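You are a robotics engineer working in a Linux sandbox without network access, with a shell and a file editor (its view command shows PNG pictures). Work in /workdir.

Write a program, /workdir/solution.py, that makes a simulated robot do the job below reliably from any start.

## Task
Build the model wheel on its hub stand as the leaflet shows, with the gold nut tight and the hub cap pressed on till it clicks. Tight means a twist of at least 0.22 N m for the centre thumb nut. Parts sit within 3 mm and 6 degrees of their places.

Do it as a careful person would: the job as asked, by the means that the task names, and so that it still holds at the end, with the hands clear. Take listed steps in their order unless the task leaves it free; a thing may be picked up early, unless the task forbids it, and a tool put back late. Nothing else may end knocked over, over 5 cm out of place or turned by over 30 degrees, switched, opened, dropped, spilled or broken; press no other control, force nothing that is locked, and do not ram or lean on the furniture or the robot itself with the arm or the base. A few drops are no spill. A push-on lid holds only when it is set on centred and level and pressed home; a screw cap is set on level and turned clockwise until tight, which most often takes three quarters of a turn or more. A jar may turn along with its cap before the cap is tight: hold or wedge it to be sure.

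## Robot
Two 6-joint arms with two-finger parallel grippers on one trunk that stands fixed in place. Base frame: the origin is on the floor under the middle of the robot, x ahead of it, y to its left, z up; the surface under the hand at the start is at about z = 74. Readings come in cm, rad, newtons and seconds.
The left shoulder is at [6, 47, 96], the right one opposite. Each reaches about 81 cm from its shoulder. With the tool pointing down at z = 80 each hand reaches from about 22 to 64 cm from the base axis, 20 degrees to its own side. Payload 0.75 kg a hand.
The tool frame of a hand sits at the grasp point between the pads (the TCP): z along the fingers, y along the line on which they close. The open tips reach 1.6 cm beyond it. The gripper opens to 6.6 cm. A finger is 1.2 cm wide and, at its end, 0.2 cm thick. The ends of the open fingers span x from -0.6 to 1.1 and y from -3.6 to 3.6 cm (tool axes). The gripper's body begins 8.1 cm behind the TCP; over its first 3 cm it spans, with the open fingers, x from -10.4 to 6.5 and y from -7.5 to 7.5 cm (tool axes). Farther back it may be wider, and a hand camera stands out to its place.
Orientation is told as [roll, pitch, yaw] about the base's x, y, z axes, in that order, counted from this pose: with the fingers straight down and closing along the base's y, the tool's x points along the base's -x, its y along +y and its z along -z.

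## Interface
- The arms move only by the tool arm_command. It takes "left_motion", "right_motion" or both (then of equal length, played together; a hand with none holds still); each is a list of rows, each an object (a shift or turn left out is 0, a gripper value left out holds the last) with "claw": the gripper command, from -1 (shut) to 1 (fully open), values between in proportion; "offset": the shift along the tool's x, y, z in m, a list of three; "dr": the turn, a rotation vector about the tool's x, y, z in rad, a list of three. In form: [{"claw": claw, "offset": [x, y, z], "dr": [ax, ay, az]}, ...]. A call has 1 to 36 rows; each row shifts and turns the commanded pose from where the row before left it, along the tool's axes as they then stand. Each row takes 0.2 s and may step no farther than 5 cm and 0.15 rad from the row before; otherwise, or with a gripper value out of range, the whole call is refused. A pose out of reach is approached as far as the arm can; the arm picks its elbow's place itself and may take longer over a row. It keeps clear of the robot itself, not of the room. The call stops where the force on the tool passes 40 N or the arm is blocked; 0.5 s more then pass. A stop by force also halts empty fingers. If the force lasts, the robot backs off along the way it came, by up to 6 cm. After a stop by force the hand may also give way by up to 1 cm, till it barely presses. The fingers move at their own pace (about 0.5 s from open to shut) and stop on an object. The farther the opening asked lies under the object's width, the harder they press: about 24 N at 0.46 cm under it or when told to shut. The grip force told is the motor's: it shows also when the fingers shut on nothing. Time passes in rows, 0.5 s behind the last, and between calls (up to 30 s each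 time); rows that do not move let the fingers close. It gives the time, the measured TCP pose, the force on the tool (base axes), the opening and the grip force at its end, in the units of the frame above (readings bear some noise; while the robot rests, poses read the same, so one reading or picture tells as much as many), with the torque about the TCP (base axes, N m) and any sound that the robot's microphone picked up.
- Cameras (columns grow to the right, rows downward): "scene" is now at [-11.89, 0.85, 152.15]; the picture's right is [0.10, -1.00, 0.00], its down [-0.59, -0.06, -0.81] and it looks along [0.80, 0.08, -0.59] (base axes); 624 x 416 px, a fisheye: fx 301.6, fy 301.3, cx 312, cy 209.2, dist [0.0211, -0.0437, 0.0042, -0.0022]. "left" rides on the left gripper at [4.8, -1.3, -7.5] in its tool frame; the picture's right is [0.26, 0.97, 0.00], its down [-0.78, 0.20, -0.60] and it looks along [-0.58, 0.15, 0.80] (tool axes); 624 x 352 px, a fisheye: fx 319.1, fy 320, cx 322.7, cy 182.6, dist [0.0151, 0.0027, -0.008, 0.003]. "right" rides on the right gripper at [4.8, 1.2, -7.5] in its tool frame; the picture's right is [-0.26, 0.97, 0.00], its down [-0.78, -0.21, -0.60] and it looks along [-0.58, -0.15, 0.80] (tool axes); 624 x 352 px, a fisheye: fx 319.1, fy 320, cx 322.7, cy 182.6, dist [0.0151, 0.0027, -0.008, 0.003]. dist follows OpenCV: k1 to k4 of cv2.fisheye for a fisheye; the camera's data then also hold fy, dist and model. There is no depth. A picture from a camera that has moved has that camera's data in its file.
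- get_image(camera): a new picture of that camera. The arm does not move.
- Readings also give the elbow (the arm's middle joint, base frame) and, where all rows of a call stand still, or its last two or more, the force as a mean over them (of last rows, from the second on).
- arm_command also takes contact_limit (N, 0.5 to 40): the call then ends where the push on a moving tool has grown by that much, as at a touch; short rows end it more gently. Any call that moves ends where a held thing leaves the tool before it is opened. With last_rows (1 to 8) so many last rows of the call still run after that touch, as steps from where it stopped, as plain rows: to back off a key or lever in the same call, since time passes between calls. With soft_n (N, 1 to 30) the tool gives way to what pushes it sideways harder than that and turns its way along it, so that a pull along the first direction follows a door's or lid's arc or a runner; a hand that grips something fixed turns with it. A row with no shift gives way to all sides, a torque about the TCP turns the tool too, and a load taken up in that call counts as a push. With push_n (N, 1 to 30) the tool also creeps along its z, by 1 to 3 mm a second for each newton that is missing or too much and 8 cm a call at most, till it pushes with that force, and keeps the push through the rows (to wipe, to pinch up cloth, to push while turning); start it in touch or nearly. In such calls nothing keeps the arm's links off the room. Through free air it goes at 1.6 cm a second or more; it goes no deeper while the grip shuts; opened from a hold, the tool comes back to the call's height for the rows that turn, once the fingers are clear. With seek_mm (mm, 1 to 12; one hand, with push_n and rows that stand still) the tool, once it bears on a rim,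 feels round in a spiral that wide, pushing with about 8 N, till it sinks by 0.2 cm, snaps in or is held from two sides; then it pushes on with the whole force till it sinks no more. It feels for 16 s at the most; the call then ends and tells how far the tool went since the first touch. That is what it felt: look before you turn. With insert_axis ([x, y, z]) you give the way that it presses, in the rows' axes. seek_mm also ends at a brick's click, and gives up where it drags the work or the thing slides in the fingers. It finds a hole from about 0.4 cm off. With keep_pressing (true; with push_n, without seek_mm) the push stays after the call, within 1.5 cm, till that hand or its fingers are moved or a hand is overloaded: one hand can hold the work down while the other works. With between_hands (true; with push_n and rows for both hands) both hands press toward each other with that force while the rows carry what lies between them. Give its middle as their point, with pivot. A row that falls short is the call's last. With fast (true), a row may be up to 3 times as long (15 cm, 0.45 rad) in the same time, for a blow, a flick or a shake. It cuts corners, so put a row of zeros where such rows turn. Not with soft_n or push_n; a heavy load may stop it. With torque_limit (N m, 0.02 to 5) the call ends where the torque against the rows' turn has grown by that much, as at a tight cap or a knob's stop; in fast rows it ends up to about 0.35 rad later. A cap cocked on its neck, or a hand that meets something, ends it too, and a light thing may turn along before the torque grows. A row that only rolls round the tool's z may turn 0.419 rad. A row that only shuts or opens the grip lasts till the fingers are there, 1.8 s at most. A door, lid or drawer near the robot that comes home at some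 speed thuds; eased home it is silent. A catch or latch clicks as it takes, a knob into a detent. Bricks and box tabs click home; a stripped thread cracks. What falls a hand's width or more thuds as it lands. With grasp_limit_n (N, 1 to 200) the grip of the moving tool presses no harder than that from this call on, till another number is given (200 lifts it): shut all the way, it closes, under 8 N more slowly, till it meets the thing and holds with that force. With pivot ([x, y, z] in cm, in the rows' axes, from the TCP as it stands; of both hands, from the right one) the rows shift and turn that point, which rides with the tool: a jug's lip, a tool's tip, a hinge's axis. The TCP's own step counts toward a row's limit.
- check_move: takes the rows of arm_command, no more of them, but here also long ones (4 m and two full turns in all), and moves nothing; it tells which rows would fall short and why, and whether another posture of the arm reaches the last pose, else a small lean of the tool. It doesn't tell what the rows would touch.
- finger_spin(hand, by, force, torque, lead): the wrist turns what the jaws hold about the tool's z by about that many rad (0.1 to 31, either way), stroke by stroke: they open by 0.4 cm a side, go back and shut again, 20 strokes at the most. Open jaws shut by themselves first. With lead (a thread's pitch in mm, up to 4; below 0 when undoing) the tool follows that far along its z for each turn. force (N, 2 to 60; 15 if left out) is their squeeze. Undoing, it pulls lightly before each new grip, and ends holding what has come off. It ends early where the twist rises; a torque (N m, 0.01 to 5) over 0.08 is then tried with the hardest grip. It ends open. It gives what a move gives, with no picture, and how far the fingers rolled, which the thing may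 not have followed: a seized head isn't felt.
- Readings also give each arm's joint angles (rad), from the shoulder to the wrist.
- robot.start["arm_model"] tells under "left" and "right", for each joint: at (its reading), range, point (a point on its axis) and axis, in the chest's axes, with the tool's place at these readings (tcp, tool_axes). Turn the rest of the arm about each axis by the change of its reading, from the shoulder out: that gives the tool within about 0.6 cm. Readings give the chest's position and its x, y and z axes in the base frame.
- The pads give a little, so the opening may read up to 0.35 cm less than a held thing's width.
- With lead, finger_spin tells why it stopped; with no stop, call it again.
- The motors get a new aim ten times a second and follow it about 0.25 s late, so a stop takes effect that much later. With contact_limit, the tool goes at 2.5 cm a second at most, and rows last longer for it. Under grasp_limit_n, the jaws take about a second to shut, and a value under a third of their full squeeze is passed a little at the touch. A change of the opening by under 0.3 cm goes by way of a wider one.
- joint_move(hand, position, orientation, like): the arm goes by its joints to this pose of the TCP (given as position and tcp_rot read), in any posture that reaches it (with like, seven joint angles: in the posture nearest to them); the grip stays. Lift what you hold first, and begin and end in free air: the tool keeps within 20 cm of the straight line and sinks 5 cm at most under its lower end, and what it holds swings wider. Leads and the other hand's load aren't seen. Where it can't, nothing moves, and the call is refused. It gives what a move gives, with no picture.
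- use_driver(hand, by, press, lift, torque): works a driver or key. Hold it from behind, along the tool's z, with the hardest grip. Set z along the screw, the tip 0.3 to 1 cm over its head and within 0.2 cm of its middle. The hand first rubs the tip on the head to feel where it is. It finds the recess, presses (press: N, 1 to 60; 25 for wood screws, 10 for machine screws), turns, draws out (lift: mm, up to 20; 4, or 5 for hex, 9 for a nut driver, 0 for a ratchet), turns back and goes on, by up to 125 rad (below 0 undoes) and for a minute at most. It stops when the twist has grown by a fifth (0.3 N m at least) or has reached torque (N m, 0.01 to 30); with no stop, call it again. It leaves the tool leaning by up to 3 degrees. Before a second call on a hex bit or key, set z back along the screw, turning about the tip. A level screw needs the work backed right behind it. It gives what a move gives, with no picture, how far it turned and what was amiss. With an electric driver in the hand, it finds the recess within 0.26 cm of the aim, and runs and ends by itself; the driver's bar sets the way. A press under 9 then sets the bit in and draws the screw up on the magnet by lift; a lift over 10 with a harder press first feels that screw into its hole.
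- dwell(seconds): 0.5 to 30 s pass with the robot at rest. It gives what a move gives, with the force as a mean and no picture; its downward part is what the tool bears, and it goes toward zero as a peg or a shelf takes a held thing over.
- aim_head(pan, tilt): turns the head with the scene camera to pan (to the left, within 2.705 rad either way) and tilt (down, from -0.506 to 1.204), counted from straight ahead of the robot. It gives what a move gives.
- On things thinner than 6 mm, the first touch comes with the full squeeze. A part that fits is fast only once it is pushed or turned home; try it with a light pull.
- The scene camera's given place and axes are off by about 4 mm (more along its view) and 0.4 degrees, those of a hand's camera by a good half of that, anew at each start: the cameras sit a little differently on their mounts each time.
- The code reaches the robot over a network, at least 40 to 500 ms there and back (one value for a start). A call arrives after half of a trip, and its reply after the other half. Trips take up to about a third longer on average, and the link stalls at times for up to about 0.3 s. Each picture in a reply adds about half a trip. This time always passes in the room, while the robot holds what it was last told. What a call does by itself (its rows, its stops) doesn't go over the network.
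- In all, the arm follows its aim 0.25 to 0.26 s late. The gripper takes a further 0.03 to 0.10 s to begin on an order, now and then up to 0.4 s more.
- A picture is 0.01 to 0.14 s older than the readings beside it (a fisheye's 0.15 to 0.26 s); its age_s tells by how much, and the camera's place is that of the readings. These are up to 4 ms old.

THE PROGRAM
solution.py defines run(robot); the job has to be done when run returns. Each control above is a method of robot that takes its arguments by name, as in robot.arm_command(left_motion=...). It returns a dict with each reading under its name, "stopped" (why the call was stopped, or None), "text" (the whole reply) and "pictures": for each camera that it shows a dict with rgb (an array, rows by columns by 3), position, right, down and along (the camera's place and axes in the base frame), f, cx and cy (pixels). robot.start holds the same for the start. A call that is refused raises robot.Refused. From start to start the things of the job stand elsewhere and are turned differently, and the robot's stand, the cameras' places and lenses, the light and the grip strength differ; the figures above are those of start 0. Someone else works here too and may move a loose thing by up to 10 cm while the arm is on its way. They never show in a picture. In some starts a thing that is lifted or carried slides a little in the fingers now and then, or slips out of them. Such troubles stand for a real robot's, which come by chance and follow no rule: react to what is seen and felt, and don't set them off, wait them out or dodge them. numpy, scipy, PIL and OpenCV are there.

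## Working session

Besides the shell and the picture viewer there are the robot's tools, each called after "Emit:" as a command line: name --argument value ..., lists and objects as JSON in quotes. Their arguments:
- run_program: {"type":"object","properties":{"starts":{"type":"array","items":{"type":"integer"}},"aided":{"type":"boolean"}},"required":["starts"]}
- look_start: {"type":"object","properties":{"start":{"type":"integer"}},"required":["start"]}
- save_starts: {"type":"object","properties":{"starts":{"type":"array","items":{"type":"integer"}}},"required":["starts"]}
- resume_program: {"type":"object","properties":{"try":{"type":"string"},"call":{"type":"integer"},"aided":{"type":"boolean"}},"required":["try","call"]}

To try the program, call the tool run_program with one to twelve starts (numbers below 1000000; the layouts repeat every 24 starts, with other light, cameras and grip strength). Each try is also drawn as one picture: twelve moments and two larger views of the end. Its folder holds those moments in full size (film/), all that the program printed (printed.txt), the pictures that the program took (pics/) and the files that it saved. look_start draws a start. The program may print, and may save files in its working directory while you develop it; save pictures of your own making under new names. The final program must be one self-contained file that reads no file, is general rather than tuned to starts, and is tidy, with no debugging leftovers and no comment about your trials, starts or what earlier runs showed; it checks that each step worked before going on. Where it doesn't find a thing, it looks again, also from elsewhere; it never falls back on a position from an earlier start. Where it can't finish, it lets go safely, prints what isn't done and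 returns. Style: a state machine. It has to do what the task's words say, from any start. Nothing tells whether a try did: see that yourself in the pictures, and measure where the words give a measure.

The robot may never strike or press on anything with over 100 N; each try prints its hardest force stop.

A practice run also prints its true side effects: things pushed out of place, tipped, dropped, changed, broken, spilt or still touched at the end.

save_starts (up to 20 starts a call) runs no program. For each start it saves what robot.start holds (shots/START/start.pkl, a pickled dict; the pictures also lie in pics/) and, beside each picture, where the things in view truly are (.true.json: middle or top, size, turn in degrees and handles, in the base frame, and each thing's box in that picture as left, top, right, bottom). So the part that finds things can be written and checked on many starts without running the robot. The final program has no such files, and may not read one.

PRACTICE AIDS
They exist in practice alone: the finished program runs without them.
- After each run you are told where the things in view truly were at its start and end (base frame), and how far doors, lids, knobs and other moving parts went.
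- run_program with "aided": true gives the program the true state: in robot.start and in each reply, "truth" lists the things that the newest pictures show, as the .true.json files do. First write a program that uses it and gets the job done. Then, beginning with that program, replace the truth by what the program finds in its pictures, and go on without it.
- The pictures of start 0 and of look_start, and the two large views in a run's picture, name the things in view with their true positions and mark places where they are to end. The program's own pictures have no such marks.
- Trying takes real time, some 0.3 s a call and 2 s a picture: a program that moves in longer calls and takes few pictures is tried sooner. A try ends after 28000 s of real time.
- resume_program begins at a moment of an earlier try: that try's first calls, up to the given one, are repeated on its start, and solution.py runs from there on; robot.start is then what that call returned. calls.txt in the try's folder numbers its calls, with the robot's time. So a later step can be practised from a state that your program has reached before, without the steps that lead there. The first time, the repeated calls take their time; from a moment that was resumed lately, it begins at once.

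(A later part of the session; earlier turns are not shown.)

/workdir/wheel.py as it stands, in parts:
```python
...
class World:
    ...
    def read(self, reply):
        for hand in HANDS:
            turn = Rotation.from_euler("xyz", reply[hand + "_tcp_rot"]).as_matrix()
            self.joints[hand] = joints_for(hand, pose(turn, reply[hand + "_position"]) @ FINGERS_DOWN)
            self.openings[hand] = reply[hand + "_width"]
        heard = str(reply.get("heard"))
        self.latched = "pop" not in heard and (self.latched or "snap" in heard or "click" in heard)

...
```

Emit:
run_program --starts '[108,109,110,111,112,113,114,115,116,117,118,119]'

```text
start 108: the program ran to its end; ended at 1512 s after 707 calls; force stops 0; side effects: none; picture: runs/026_start108/film.png
truly, at the start (base frame, cm): brake disc middle [63.9, 21.1, 76.0], turned -100.0 degrees; brake caliper middle [43.8, 15.5, 76.4], turned -37.0 degrees; wheel rim middle [62.8, -27.1, 77.0], turned -2.0 degrees; model tyre middle [44.6, 31.3, 76.9], turned -96.0 degrees; spacer collar middle [47.6, -21.9, 75.6], turned 128.0 degrees; spoke insert middle [67.2, -11.0, 75.0], turned 41.0 degrees; spoke insert middle [37.6, -17.0, 76.2], turned -81.0 degrees; spoke insert middle [35.4, -36.0, 76.2], turned -143.0 degrees; spoke insert middle [30.8, -14.2, 75.0], turned 5.0 degrees; spoke insert middle [31.9, -47.4, 75.0], turned -169.0 degrees; centre thumb nut middle [39.5, -24.3, 75.8], turned -39.0 degrees; hub cap middle [41.4, -38.6, 76.0], turned 14.0 degrees; hub stand middle [46.5, -4.5, 79.4], turned -90.0 degrees; wheel board middle [48.5, -4.5, 74.6], turned -90.0 degrees
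truly, at the end (base frame, cm): brake disc middle [47.2, -4.1, 78.2], turned -131.0 degrees; wheel rim middle [47.2, -4.1, 78.8], turned 54.0 degrees; model tyre middle [47.2, -4.0, 79.1], turned -67.0 degrees; spacer collar middle [47.2, -4.0, 80.8], turned 144.0 degrees; spoke insert middle [47.2, 1.0, 80.4], turned 90.0 degrees; spoke insert middle [44.2, -8.2, 80.4], turned -126.0 degrees; spoke insert middle [52.0, -2.4, 80.4], turned 18.0 degrees; spoke insert middle [42.3, -2.4, 80.4], turned 162.0 degrees; spoke insert middle [50.3, -8.2, 80.4], turned -54.0 degrees; centre thumb nut middle [47.2, -4.1, 81.9], turned -77.0 degrees; hub cap middle [47.2, -4.1, 83.5], turned -30.0 degrees
verify: the insert isn't home
verify: the insert isn't home
verify: the insert isn't home
verify: the insert isn't home
verify: the insert isn't home
The wheel is built; the nut was tightened with 0.39 N m and the cap clicked.

start 109: the program ran to its end; ended at 997 s after 509 calls; force stops 0; side effects: none; picture: runs/026_start109/film.png
truly, at the start (base frame, cm): brake disc middle [45.3, 14.8, 76.0], turned 83.0 degrees; brake caliper middle [30.6, -0.1, 76.4], turned -170.0 degrees; wheel rim middle [52.1, -22.7, 77.0], turned -31.0 degrees; model tyre middle [43.8, 37.8, 76.9], turned -60.0 degrees; spacer collar middle [58.3, 4.1, 75.6], turned -19.0 degrees; spoke insert middle [36.2, -14.8, 76.2], turned 142.0 degrees; spoke insert middle [42.0, -44.5, 75.0], turned 172.0 degrees; spoke insert middle [26.8, -25.4, 75.6], turned 177.0 degrees; spoke insert middle [34.5, -28.0, 76.2], turned -176.0 degrees; spoke insert middle [50.0, -41.9, 75.9], turned -145.0 degrees; centre thumb nut middle [28.6, -8.3, 75.8], turned 70.0 degrees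; hub cap middle [60.9, -9.5, 74.8], turned -160.0 degrees; hub stand middle [41.5, 0.5, 79.4], turned -90.0 degrees; wheel board middle [43.5, 0.5, 74.6], turned -90.0 degrees; wheel leaflet middle [78.5, 0.0, 87.3], turned -77.0 degrees
truly, at the end (base frame, cm): brake disc middle [41.6, 0.5, 78.2], turned 55.0 degrees; brake caliper middle [37.5, -2.2, 77.6], turned -147.0 degrees; wheel rim middle [41.6, 0.5, 78.8], turned -20.0 degrees; model tyre middle [41.6, 0.6, 79.1], turned -96.0 degrees; spacer collar middle [41.6, 0.5, 80.8], turned -41.0 degrees; spoke insert middle [38.5, -3.5, 80.4], turned -128.0 degrees; spoke insert middle [36.8, 2.3, 80.4], turned 160.0 degrees; spoke insert middle [41.8, 5.6, 80.4], turned 88.0 degrees; spoke insert middle [44.4, -3.7, 80.4], turned -56.0 degrees; spoke insert middle [46.5, 2.0, 80.4], turned 16.0 degrees; centre thumb nut middle [41.6, 0.5, 81.9], turned 56.0 degrees; hub cap middle [41.6, 0.5, 83.5], turned -127.0 degrees
inspect: no disc at the place where it was believed to be
pick: the disc doesn't lie as it did
pick: the fingers met something over the caliper
The wheel is built; the nut was tightened with 0.43 N m and the cap clicked.

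start 110: the program ran to its end; ended at 1104 s after 571 calls; force stops 0; side effects: none; picture: runs/026_start110/film.png
truly, at the start (base frame, cm): brake disc middle [58.4, 26.4, 76.0], turned -104.0 degrees; brake caliper middle [43.6, 12.2, 76.4], turned -113.0 degrees; wheel rim middle [53.2, -21.9, 77.0], turned 36.0 degrees; model tyre middle [39.0, 31.0, 76.9], turned -90.0 degrees; spacer collar middle [64.3, 6.2, 74.4], turned 96.0 degrees; spoke insert middle [37.9, -15.9, 76.2], turned 11.0 degrees; spoke insert middle [28.4, -3.7, 76.2], turned 164.0 degrees; spoke insert middle [27.5, -32.1, 76.1], turned -70.0 degrees; spoke insert middle [51.8, -39.9, 76.2], turned 99.0 degrees; spoke insert middle [40.0, -43.4, 75.0], turned 68.0 degrees; centre thumb nut middle [53.0, 16.6, 75.8], turned -122.0 degrees; hub cap middle [29.4, 9.6, 76.0], turned -145.0 degrees; hub stand middle [41.5, 0.5, 79.4], turned -90.0 degrees; wheel board middle [43.5, 0.5, 74.6], turned -90.0 degrees; wheel leaflet middle [78.1, 5.5, 87.3], turned -91.0 degrees
truly, at the end (base frame, cm): brake disc middle [42.0, 0.9, 78.2], turned -131.0 degrees; wheel rim middle [42.0, 0.9, 78.8], turned 54.0 degrees; model tyre middle [42.0, 1.0, 79.1], turned -85.0 degrees; spacer collar middle [42.1, 0.9, 80.8], turned 125.0 degrees; spoke insert middle [39.0, -3.3, 80.4], turned -126.0 degrees; spoke insert middle [37.1, 2.4, 80.4], turned 162.0 degrees; spoke insert middle [45.1, -3.2, 80.4], turned -55.0 degrees; spoke insert middle [46.9, 2.5, 80.4], turned 18.0 degrees; spoke insert middle [42.0, 6.0, 80.4], turned 90.0 degrees; centre thumb nut middle [42.0, 0.9, 81.9], turned 85.0 degrees; hub cap middle [42.0, 0.9, 83.5], turned -144.0 degrees
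carry: the left arm stopped: stopped in row 11 (left hand): the held thing left the tool; the commanded pose is now the measured one
carry: the left arm stopped: stopped in row 9 (left hand): the held thing left the tool; the commanded pose is now the measured one
The wheel is built; the nut was tightened with 0.44 N m and the cap clicked.

start 111: the program ran to its end; ended at 929 s after 519 calls; force stops 0; side effects: none; picture: runs/026_start111/film.png
truly, at the start (base frame, cm): brake disc middle [55.9, 20.6, 76.0], turned 7.0 degrees; brake caliper middle [61.0, 7.8, 74.8], turned -86.0 degrees; wheel rim middle [50.0, -20.0, 77.0], turned -90.0 degrees; model tyre middle [36.3, 39.2, 76.9], turned 96.0 degrees; spacer collar middle [28.3, 15.0, 75.6], turned 56.0 degrees; spoke insert middle [28.7, -20.5, 76.2], turned -126.0 degrees; spoke insert middle [28.1, -5.3, 76.2], turned -141.0 degrees; spoke insert middle [55.2, -33.1, 76.2], turned -51.0 degrees; spoke insert middle [37.3, -41.7, 75.9], turned -141.0 degrees; spoke insert middle [36.9, -31.6, 76.2], turned 127.0 degrees; centre thumb nut middle [28.3, 6.3, 75.8], turned 47.0 degrees; hub cap middle [55.5, 1.9, 76.0], turned 136.0 degrees; hub stand middle [41.5, 0.5, 79.4], turned -90.0 degrees; wheel board middle [43.5, 0.5, 74.6], turned -90.0 degrees
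truly, at the end (base frame, cm): brake disc middle [41.6, 0.4, 78.2], turned -23.0 degrees; wheel rim middle [41.6, 0.5, 78.8], turned -91.0 degrees; model tyre middle [41.6, 0.5, 79.1], turned 65.0 degrees; spacer collar middle [41.6, 0.5, 80.8], turned 71.0 degrees; spoke insert middle [41.7, 5.6, 80.4], turned 89.0 degrees; spoke insert middle [38.4, -3.6, 80.4], turned -127.0 degrees; spoke insert middle [36.8, 2.1, 80.4], turned 161.0 degrees; spoke insert middle [46.5, 2.0, 80.4], turned 17.0 degrees; spoke insert middle [44.6, -3.7, 80.4], turned -55.0 degrees; centre thumb nut middle [41.5, 0.5, 81.9], turned 28.0 degrees; hub cap middle [41.5, 0.5, 83.5], turned 133.0 degrees
pick: the cap doesn't lie as it did
inspect: no cap at the place where it was believed to be
The wheel is built; the nut was tightened with 0.45 N m and the cap clicked.

start 112: the program ran to its end; ended at 1137 s after 633 calls; force stops 0; side effects: none; picture: runs/026_start112/film.png
truly, at the start (base frame, cm): brake disc middle [56.0, 28.7, 76.0], turned 51.0 degrees; brake caliper middle [38.9, -14.6, 76.4], turned 82.0 degrees; wheel rim middle [50.0, -20.0, 77.0], turned -90.0 degrees; model tyre middle [36.4, 38.3, 76.9], turned -180.0 degrees; spacer collar middle [52.0, 14.0, 75.6], turned 147.0 degrees; spoke insert middle [37.8, -41.6, 75.6], turned -95.0 degrees; spoke insert middle [46.8, -33.4, 76.2], turned 2.0 degrees; spoke insert middle [26.0, -26.7, 75.0], turned 15.0 degrees; spoke insert middle [29.1, -35.1, 76.2], turned -82.0 degrees; spoke insert middle [55.7, -33.0, 76.2], turned 9.0 degrees; centre thumb nut middle [60.2, -2.1, 75.3], turned -78.0 degrees; hub cap middle [61.8, 5.4, 74.8], turned 91.0 degrees; hub stand middle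 [41.5, 0.5, 79.4], turned -90.0 degrees; wheel board middle [43.5, 0.5, 74.6], turned -90.0 degrees
truly, at the end (base frame, cm): brake disc middle [42.1, 0.8, 78.2], turned 31.0 degrees; brake caliper middle [38.1, -2.1, 77.6], turned -145.0 degrees; wheel rim middle [42.1, 0.7, 78.8], turned -91.0 degrees; model tyre middle [42.1, 0.7, 79.1], turned 165.0 degrees; spacer collar middle [42.1, 0.6, 80.8], turned 129.0 degrees; spoke insert middle [47.0, 2.2, 80.4], turned 16.0 degrees; spoke insert middle [45.1, -3.5, 80.4], turned -55.0 degrees; spoke insert middle [42.2, 5.7, 80.4], turned 89.0 degrees; spoke insert middle [39.1, -3.3, 80.4], turned -127.0 degrees; spoke insert middle [37.3, 2.4, 80.4], turned 161.0 degrees; centre thumb nut middle [42.1, 0.7, 81.9], turned 0.0 degrees; hub cap middle [42.1, 0.7, 83.5], turned 57.0 degrees
pick: the disc doesn't lie as it did
inspect: no disc at the place where it was believed to be
pick: the cap doesn't lie as it did
The wheel is built; the nut was tightened with 0.45 N m and the cap clicked.

start 113: the program ran to its end; ended at 1039 s after 505 calls; force stops 0; side effects: none; picture: runs/026_start113/film.png
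truly, at the start (base frame, cm): brake disc middle [62.9, 19.8, 76.0], turned 148.0 degrees; brake caliper middle [46.9, 7.2, 76.4], turned 52.0 degrees; wheel rim middle [54.7, -22.8, 77.0], turned 175.0 degrees; model tyre middle [39.4, 30.1, 76.9], turned 20.0 degrees; spacer collar middle [56.0, 8.8, 75.6], turned 23.0 degrees; spoke insert middle [37.8, -33.7, 76.2], turned -27.0 degrees; spoke insert middle [31.8, 1.2, 75.6], turned 167.0 degrees; spoke insert middle [33.8, -9.0, 76.2], turned 25.0 degrees; spoke insert middle [44.2, -44.0, 76.2], turned -29.0 degrees; spoke insert middle [58.0, -38.3, 76.2], turned 62.0 degrees; centre thumb nut middle [35.1, 8.0, 75.8], turned -180.0 degrees; hub cap middle [39.3, -20.6, 76.0], turned -72.0 degrees; hub stand middle [46.5, -4.5, 79.4], turned -90.0 degrees; wheel board middle [48.5, -4.5, 74.6], turned -90.0 degrees
truly, at the end (base frame, cm): brake disc middle [46.4, -4.6, 78.2], turned 148.0 degrees; brake caliper middle [42.4, -7.5, 77.6], turned -144.0 degrees; wheel rim middle [46.4, -4.6, 78.8], turned -163.0 degrees; model tyre middle [46.5, -4.5, 79.1], turned 63.0 degrees; spacer collar middle [46.4, -4.6, 80.8], turned 35.0 degrees; spoke insert middle [46.5, 0.6, 80.4], turned 88.0 degrees; spoke insert middle [51.3, -3.1, 80.4], turned 17.0 degrees; spoke insert middle [41.7, -2.9, 80.4], turned 161.0 degrees; spoke insert middle [49.4, -8.7, 80.4], turned -55.0 degrees; spoke insert middle [43.3, -8.7, 80.4], turned -127.0 degrees; centre thumb nut middle [46.4, -4.6, 81.9], turned 82.0 degrees; hub cap middle [46.4, -4.6, 83.5], turned -62.0 degrees
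The wheel is built; the nut was tightened with 0.44 N m and the cap clicked.

start 114: the program ran to its end; ended at 1001 s after 457 calls; force stops 0; side effects: none; picture: runs/026_start114/film.png
truly, at the start (base frame, cm): brake disc middle [56.8, 28.3, 76.0], turned 144.0 degrees; brake caliper middle [60.5, 3.2, 75.2], turned 50.0 degrees; wheel rim middle [51.3, -20.0, 77.0], turned 103.0 degrees; model tyre middle [35.2, 38.4, 76.9], turned 69.0 degrees; spacer collar middle [43.5, 22.8, 75.6], turned 123.0 degrees; spoke insert middle [28.4, -2.0, 76.2], turned -50.0 degrees; spoke insert middle [31.3, -20.6, 76.2], turned 134.0 degrees; spoke insert middle [42.7, -44.3, 75.0], turned 139.0 degrees; spoke insert middle [34.2, -11.5, 76.2], turned 51.0 degrees; spoke insert middle [42.6, -36.7, 76.2], turned -101.0 degrees; centre thumb nut middle [56.4, -6.1, 75.8], turned -98.0 degrees; hub cap middle [40.0, 17.1, 76.0], turned -104.0 degrees; hub stand middle [41.5, 0.5, 79.4], turned -90.0 degrees; wheel board middle [43.5, 0.5, 74.6], turned -90.0 degrees
truly, at the end (base frame, cm): brake disc middle [41.6, 0.3, 78.2], turned 113.0 degrees; wheel rim middle [41.7, 0.3, 78.8], turned 125.0 degrees; model tyre middle [41.7, 0.3, 79.1], turned 36.0 degrees; spacer collar middle [41.7, 0.3, 80.8], turned 105.0 degrees; spoke insert middle [38.6, -3.7, 80.4], turned -127.0 degrees; spoke insert middle [44.6, -3.8, 80.4], turned -55.0 degrees; spoke insert middle [46.5, 1.8, 80.4], turned 18.0 degrees; spoke insert middle [36.8, 2.0, 80.4], turned 162.0 degrees; spoke insert middle [41.8, 5.5, 80.4], turned 89.0 degrees; centre thumb nut middle [41.6, 0.3, 81.9], turned -122.0 degrees; hub cap middle [41.6, 0.3, 83.5], turned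 -106.0 degrees
The wheel is built; the nut was tightened with 0.45 N m and the cap clicked.

start 115: the program ran to its end; ended at 1108 s after 597 calls; force stops 0; side effects: none; picture: runs/026_start115/film.png
truly, at the start (base frame, cm): brake disc middle [65.0, 10.0, 75.8], turned -157.0 degrees; brake caliper middle [36.1, 1.5, 76.4], turned -24.0 degrees; wheel rim middle [59.0, -26.2, 77.0], turned -104.0 degrees; model tyre middle [41.9, 32.8, 76.9], turned -61.0 degrees; spacer collar middle [61.0, 22.7, 75.6], turned -105.0 degrees; spoke insert middle [33.4, 12.1, 76.2], turned -93.0 degrees; spoke insert middle [45.9, -28.6, 76.2], turned -171.0 degrees; spoke insert middle [50.0, -48.1, 75.0], turned 126.0 degrees; spoke insert middle [42.0, -44.0, 76.2], turned -9.0 degrees; spoke insert middle [30.9, -41.5, 75.6], turned 149.0 degrees; hub cap middle [40.5, 6.4, 76.0], turned -174.0 degrees; hub stand middle [46.5, -4.5, 79.4], turned -90.0 degrees; wheel board middle [48.5, -4.5, 74.6], turned -90.0 degrees
truly, at the end (base frame, cm): brake disc middle [47.0, -4.4, 78.2], turned -143.0 degrees; wheel rim middle [47.0, -4.4, 78.8], turned -91.0 degrees; model tyre middle [47.0, -4.4, 79.1], turned -17.0 degrees; spacer collar middle [46.9, -4.4, 80.8], turned 28.0 degrees; spoke insert middle [42.2, -2.7, 80.4], turned 162.0 degrees; spoke insert middle [44.0, -8.4, 80.4], turned -127.0 degrees; spoke insert middle [50.0, -8.6, 80.4], turned -55.0 degrees; spoke insert middle [51.9, -2.8, 80.4], turned 17.0 degrees; spoke insert middle [47.1, 0.8, 80.4], turned 89.0 degrees; centre thumb nut middle [47.0, -4.4, 81.9], turned 42.0 degrees; hub cap middle [47.0, -4.4, 83.5], turned -144.0 degrees
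carry: the spacer sits badly in the fingers
pick: the insert doesn't lie as it did
inspect: no insert at the place where it was believed to be
The wheel is built; the nut was tightened with 0.48 N m and the cap clicked.

start 116: the program ran to its end; ended at 982 s after 558 calls; force stops 0; side effects: none; picture: runs/026_start116/film.png
truly, at the start (base frame, cm): brake disc middle [59.3, 11.9, 76.0], turned -179.0 degrees; brake caliper middle [55.8, 26.5, 76.4], turned 98.0 degrees; wheel rim middle [55.0, -25.0, 77.0], turned -90.0 degrees; model tyre middle [41.3, 28.1, 76.9], turned -6.0 degrees; spacer collar middle [61.2, -3.0, 75.6], turned 70.0 degrees; spoke insert middle [53.5, -46.6, 75.9], turned -148.0 degrees; spoke insert middle [30.1, -29.0, 75.0], turned 5.0 degrees; spoke insert middle [30.3, -15.2, 75.0], turned 168.0 degrees; spoke insert middle [36.7, -48.8, 75.0], turned 140.0 degrees; spoke insert middle [46.5, -36.9, 76.2], turned 65.0 degrees; centre thumb nut middle [36.6, 10.5, 75.8], turned 102.0 degrees; hub cap middle [34.1, 4.3, 76.0], turned 78.0 degrees; hub stand middle [46.5, -4.5, 79.4], turned -90.0 degrees; wheel board middle [48.5, -4.5, 74.6], turned -90.0 degrees
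truly, at the end (base frame, cm): brake disc middle [47.1, -4.2, 78.2], turned 134.0 degrees; brake caliper middle [43.1, -7.0, 77.6], turned -144.0 degrees; wheel rim middle [47.0, -4.1, 78.8], turned -92.0 degrees; model tyre middle [47.1, -4.2, 79.1], turned 38.0 degrees; spacer collar middle [47.0, -4.1, 80.8], turned 144.0 degrees; spoke insert middle [47.3, 1.0, 80.4], turned 88.0 degrees; spoke insert middle [49.9, -8.3, 80.4], turned -57.0 degrees; spoke insert middle [43.9, -8.1, 80.4], turned -128.0 degrees; spoke insert middle [52.0, -2.7, 80.4], turned 16.0 degrees; spoke insert middle [42.3, -2.4, 80.4], turned 160.0 degrees; centre thumb nut middle [47.0, -4.1, 81.9], turned 73.0 degrees; hub cap middle [47.0, -4.1, 83.5], turned 58.0 degrees
pick: the insert doesn't lie as it did
inspect: no insert at the place where it was believed to be
The wheel is built; the nut was tightened with 0.46 N m and the cap clicked.

start 117: the program ran to its end; ended at 1577 s after 956 calls; force stops 0; side effects: none; picture: runs/026_start117/film.png
truly, at the start (base frame, cm): brake disc middle [66.4, 16.6, 76.0], turned -78.0 degrees; brake caliper middle [39.4, 8.2, 76.4], turned -37.0 degrees; wheel rim middle [57.6, -19.3, 77.0], turned 85.0 degrees; model tyre middle [43.7, 35.2, 76.9], turned 175.0 degrees; spacer collar middle [53.0, 19.3, 75.6], turned -157.0 degrees; spoke insert middle [42.0, -44.1, 75.0], turned -105.0 degrees; spoke insert middle [41.1, -15.2, 76.2], turned 138.0 degrees; spoke insert middle [40.8, -28.0, 76.2], turned 148.0 degrees; spoke insert middle [53.0, -35.6, 76.2], turned 146.0 degrees; spoke insert middle [36.0, -37.1, 75.0], turned -4.0 degrees; centre thumb nut middle [35.8, -1.3, 74.6], turned 71.0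 degrees; hub cap middle [61.1, -30.4, 76.0], turned -66.0 degrees; hub stand middle [51.5, 0.5, 79.4], turned -90.0 degrees; wheel board middle [53.5, 0.5, 74.6], turned -90.0 degrees
truly, at the end (base frame, cm): brake disc middle [51.8, 1.1, 78.2], turned -95.0 degrees; brake caliper middle [47.7, -1.7, 77.6], turned -145.0 degrees; wheel rim middle [51.7, 1.1, 78.8], turned 124.0 degrees; model tyre middle [51.7, 1.1, 79.1], turned -141.0 degrees; spacer collar middle [51.7, 1.1, 80.8], turned 157.0 degrees; spoke insert middle [54.6, -3.1, 80.4], turned -56.0 degrees; spoke insert middle [48.6, -2.9, 80.4], turned -128.0 degrees; spoke insert middle [56.7, 2.5, 80.4], turned 16.0 degrees; spoke insert middle [46.9, 2.8, 80.4], turned 159.0 degrees; spoke insert middle [51.9, 6.2, 80.4], turned 88.0 degrees; centre thumb nut middle [51.7, 1.1, 81.9], turned 11.0 degrees; hub cap middle [51.7, 1.1, 83.5], turned -63.0 degrees
pick: the insert doesn't lie as it did
inspect: no insert at the place where it was believed to be
The wheel is built; the nut was tightened with 0.44 N m and the cap clicked.

start 118: the program ran to its end; ended at 833 s after 467 calls; force stops 0; side effects: none; picture: runs/026_start118/film.png
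truly, at the start (base frame, cm): brake disc middle [62.8, 16.2, 76.0], turned 39.0 degrees; brake caliper middle [49.7, 12.3, 76.4], turned 90.0 degrees; wheel rim middle [55.0, -26.8, 77.0], turned -89.0 degrees; model tyre middle [44.0, 26.0, 76.9], turned -90.0 degrees; spacer collar middle [34.4, -5.2, 75.6], turned 75.0 degrees; spoke insert middle [36.6, -30.6, 76.2], turned -81.0 degrees; spoke insert middle [56.1, -45.2, 76.2], turned -118.0 degrees; spoke insert middle [35.1, -48.0, 75.0], turned -74.0 degrees; spoke insert middle [30.3, -19.6, 75.0], turned -156.0 degrees; spoke insert middle [40.9, -17.4, 76.2], turned -127.0 degrees; centre thumb nut middle [62.0, 2.3, 75.8], turned 151.0 degrees; hub cap middle [36.4, 7.6, 76.0], turned 94.0 degrees; hub stand middle [46.5, -4.5, 79.4], turned -90.0 degrees; wheel board middle [48.5, -4.5, 74.6], turned -90.0 degrees
truly, at the end (base frame, cm): brake disc middle [46.7, -4.3, 78.2], turned 23.0 degrees; brake caliper middle [42.7, -7.1, 77.6], turned -144.0 degrees; wheel rim middle [46.6, -4.2, 78.8], turned -90.0 degrees; model tyre middle [46.6, -4.2, 79.1], turned -62.0 degrees; spacer collar middle [46.6, -4.2, 80.8], turned 103.0 degrees; spoke insert middle [41.8, -2.6, 80.4], turned 162.0 degrees; spoke insert middle [49.7, -8.4, 80.4], turned -54.0 degrees; spoke insert middle [51.5, -2.7, 80.4], turned 18.0 degrees; spoke insert middle [46.6, 0.9, 80.4], turned 90.0 degrees; spoke insert middle [43.6, -8.3, 80.4], turned -126.0 degrees; centre thumb nut middle [46.6, -4.3, 81.9], turned 148.0 degrees; hub cap middle [46.6, -4.3, 83.5], turned 76.0 degrees
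The wheel is built; the nut was tightened with 0.45 N m and the cap clicked.

start 119: the program ran to its end; ended at 996 s after 536 calls; force stops 0; side effects: none; picture: runs/026_start119/film.png
truly, at the start (base frame, cm): brake disc middle [52.0, 19.0, 76.0], turned -90.0 degrees; brake caliper middle [31.0, 15.8, 76.4], turned -34.0 degrees; wheel rim middle [54.9, -19.3, 77.0], turned 168.0 degrees; model tyre middle [34.6, 34.1, 76.9], turned -4.0 degrees; spacer collar middle [53.0, 31.1, 75.6], turned 167.0 degrees; spoke insert middle [40.1, -40.4, 76.2], turned 130.0 degrees; spoke insert middle [34.0, -21.4, 76.2], turned -95.0 degrees; spoke insert middle [52.8, -36.7, 76.2], turned -94.0 degrees; spoke insert middle [30.2, -33.2, 76.2], turned -8.0 degrees; spoke insert middle [50.5, -31.3, 76.2], turned 95.0 degrees; centre thumb nut middle [62.5, 15.9, 74.6], turned 21.0 degrees; hub cap middle [54.8, 7.0, 76.0], turned 64.0 degrees; hub stand middle [41.5, 0.5, 79.4], turned -90.0 degrees; wheel board middle [43.5, 0.5, 74.6], turned -90.0 degrees
truly, at the end (base frame, cm): brake disc middle [41.6, 0.5, 78.2], turned -121.0 degrees; wheel rim middle [41.6, 0.5, 78.8], turned -164.0 degrees; model tyre middle [41.5, 0.4, 79.1], turned -7.0 degrees; spacer collar middle [41.6, 0.4, 80.8], turned 119.0 degrees; spoke insert middle [46.5, 1.8, 80.4], turned 15.0 degrees; spoke insert middle [38.5, -3.5, 80.4], turned -128.0 degrees; spoke insert middle [41.8, 5.6, 80.4], turned 88.0 degrees; spoke insert middle [44.4, -3.7, 80.4], turned -56.0 degrees; spoke insert middle [36.8, 2.2, 80.4], turned 160.0 degrees; centre thumb nut middle [41.6, 0.5, 81.9], turned -30.0 degrees; hub cap middle [41.6, 0.5, 83.5], turned 80.0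 degrees
pick: the insert doesn't lie as it did
inspect: no insert at the place where it was believed to be
verify: the insert isn't home
The wheel is built; the nut was tightened with 0.37 N m and the cap clicked.
```

```bash
cd /workdir && ls -la solution.py wheel.py wheel026.py && md5sum solution.py wheel.py wheel026.py && python3 -c "import ast;ast.parse(open('solution.py').read());print('parses')" && grep -nE "^(import|from) " solution.py && grep -nE "open\(|imwrite|imread|pickle|truth|np\.load|np\.save" solution.py | head; wc -l solution.py; ls runs | grep 026; ls runs/026_start117
```

```text
-rw-r--r-- 1 agent agent 127361 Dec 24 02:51 solution.py
-rw-r--r-- 1 agent agent 127361 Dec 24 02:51 wheel.py
-rw-r--r-- 1 agent agent 127361 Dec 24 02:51 wheel026.py
8077894bf3968061ad87afc04f034354  solution.py
8077894bf3968061ad87afc04f034354  wheel.py
8077894bf3968061ad87afc04f034354  wheel026.py
parses
7:import copy
8:from collections import Counter, namedtuple
9:from contextlib import suppress
10:from functools import partial
12:import cv2
13:import numpy as np
14:from scipy.fft import fft2, fftshift, ifft2
15:from scipy.ndimage import gaussian_filter, gaussian_filter1d, maximum_filter, maximum_filter1d
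16:from scipy.spatial import ConvexHull
17:from scipy.spatial.transform import Rotation
2462 solution.py
026_start108
026_start109
026_start110
026_start111
026_start112
026_start113
026_start114
026_start115
026_start116
026_start117
026_start118
026_start119
calls.txt
film
film.png
pics
printed.txt
solution.py
```

```bash
cd /workdir && for s in 108 109 110 111 112 113 114 115 116 117 118 119; do echo "=== $s"; wc -l runs/026_start$s/printed.txt; done; echo; cat runs/026_start117/printed.txt | cut -c1-200 | head -120
```

```text
=== 108
6 runs/026_start108/printed.txt
=== 109
4 runs/026_start109/printed.txt
=== 110
3 runs/026_start110/printed.txt
=== 111
3 runs/026_start111/printed.txt
=== 112
4 runs/026_start112/printed.txt
=== 113
1 runs/026_start113/printed.txt
=== 114
1 runs/026_start114/printed.txt
=== 115
4 runs/026_start115/printed.txt
=== 116
3 runs/026_start116/printed.txt
=== 117
3 runs/026_start117/printed.txt
=== 118
1 runs/026_start118/printed.txt
=== 119
4 runs/026_start119/printed.txt

pick: the insert doesn't lie as it did
inspect: no insert at the place where it was believed to be
The wheel is built; the nut was tightened with 0.44 N m and the cap clicked.
```

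View /workdir/runs/026_start108/film.png

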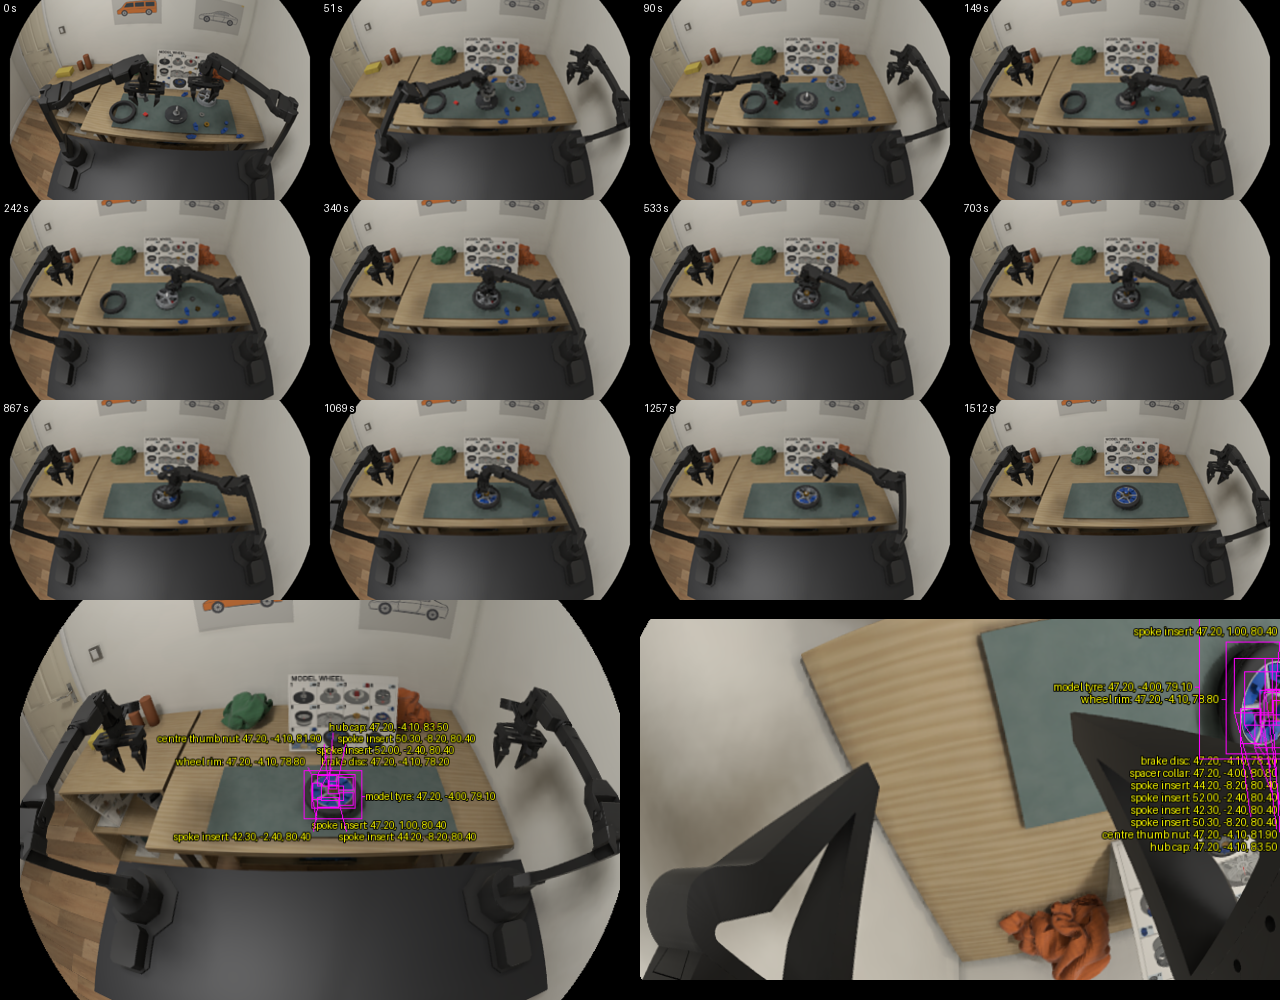

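View /workdir/runs/026_start110/film.png

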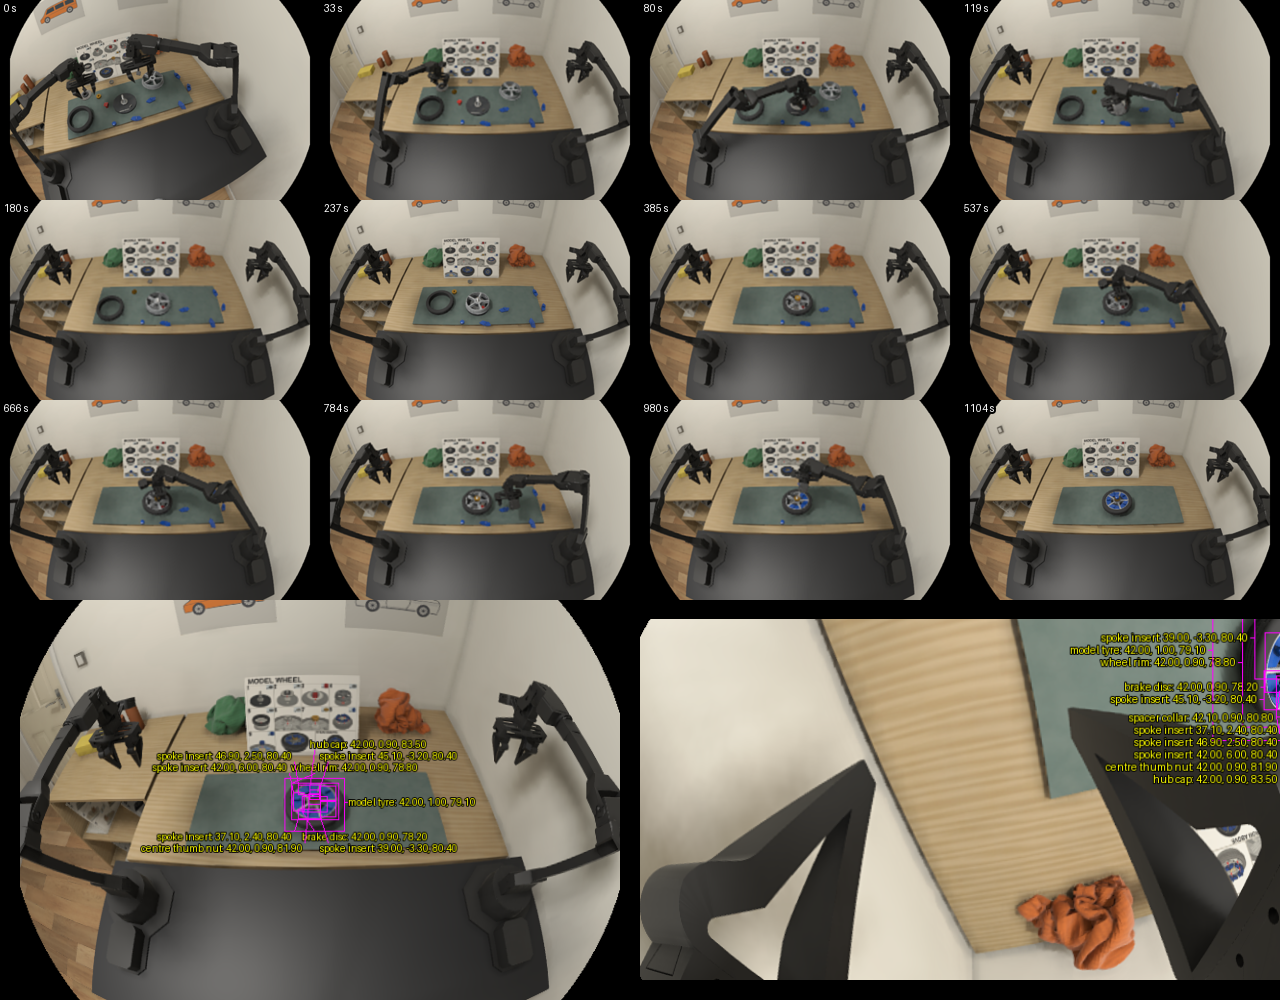

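```bash
cd /workdir && for s in 108 109 110 111 112 113 114 115 116 117 118 119; do echo "=== $s"; cat runs/026_start$s/printed.txt | cut -c1-220; cmp -s solution.py runs/026_start$s/solution.py && echo "[same file]"; done
```

```text
=== 108
verify: the insert isn't home
verify: the insert isn't home
verify: the insert isn't home
verify: the insert isn't home
verify: the insert isn't home
The wheel is built; the nut was tightened with 0.39 N m and the cap clicked.
[same file]
=== 109
inspect: no disc at the place where it was believed to be
pick: the disc doesn't lie as it did
pick: the fingers met something over the caliper
The wheel is built; the nut was tightened with 0.43 N m and the cap clicked.
[same file]
=== 110
carry: the left arm stopped: stopped in row 11 (left hand): the held thing left the tool; the commanded pose is now the measured one
carry: the left arm stopped: stopped in row 9 (left hand): the held thing left the tool; the commanded pose is now the measured one
The wheel is built; the nut was tightened with 0.44 N m and the cap clicked.
[same file]
=== 111
pick: the cap doesn't lie as it did
inspect: no cap at the place where it was believed to be
The wheel is built; the nut was tightened with 0.45 N m and the cap clicked.
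[same file]
=== 112
pick: the disc doesn't lie as it did
inspect: no disc at the place where it was believed to be
pick: the cap doesn't lie as it did
The wheel is built; the nut was tightened with 0.45 N m and the cap clicked.
[same file]
=== 113
The wheel is built; the nut was tightened with 0.44 N m and the cap clicked.
[same file]
=== 114
The wheel is built; the nut was tightened with 0.45 N m and the cap clicked.
[same file]
=== 115
carry: the spacer sits badly in the fingers
pick: the insert doesn't lie as it did
inspect: no insert at the place where it was believed to be
The wheel is built; the nut was tightened with 0.48 N m and the cap clicked.
[same file]
=== 116
pick: the insert doesn't lie as it did
inspect: no insert at the place where it was believed to be
The wheel is built; the nut was tightened with 0.46 N m and the cap clicked.
[same file]
=== 117
pick: the insert doesn't lie as it did
inspect: no insert at the place where it was believed to be
The wheel is built; the nut was tightened with 0.44 N m and the cap clicked.
[same file]
=== 118
The wheel is built; the nut was tightened with 0.45 N m and the cap clicked.
[same file]
=== 119
pick: the insert doesn't lie as it did
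inspect: no insert at the place where it was believed to be
verify: the insert isn't home
The wheel is built; the nut was tightened with 0.37 N m and the cap clicked.
[same file]
```

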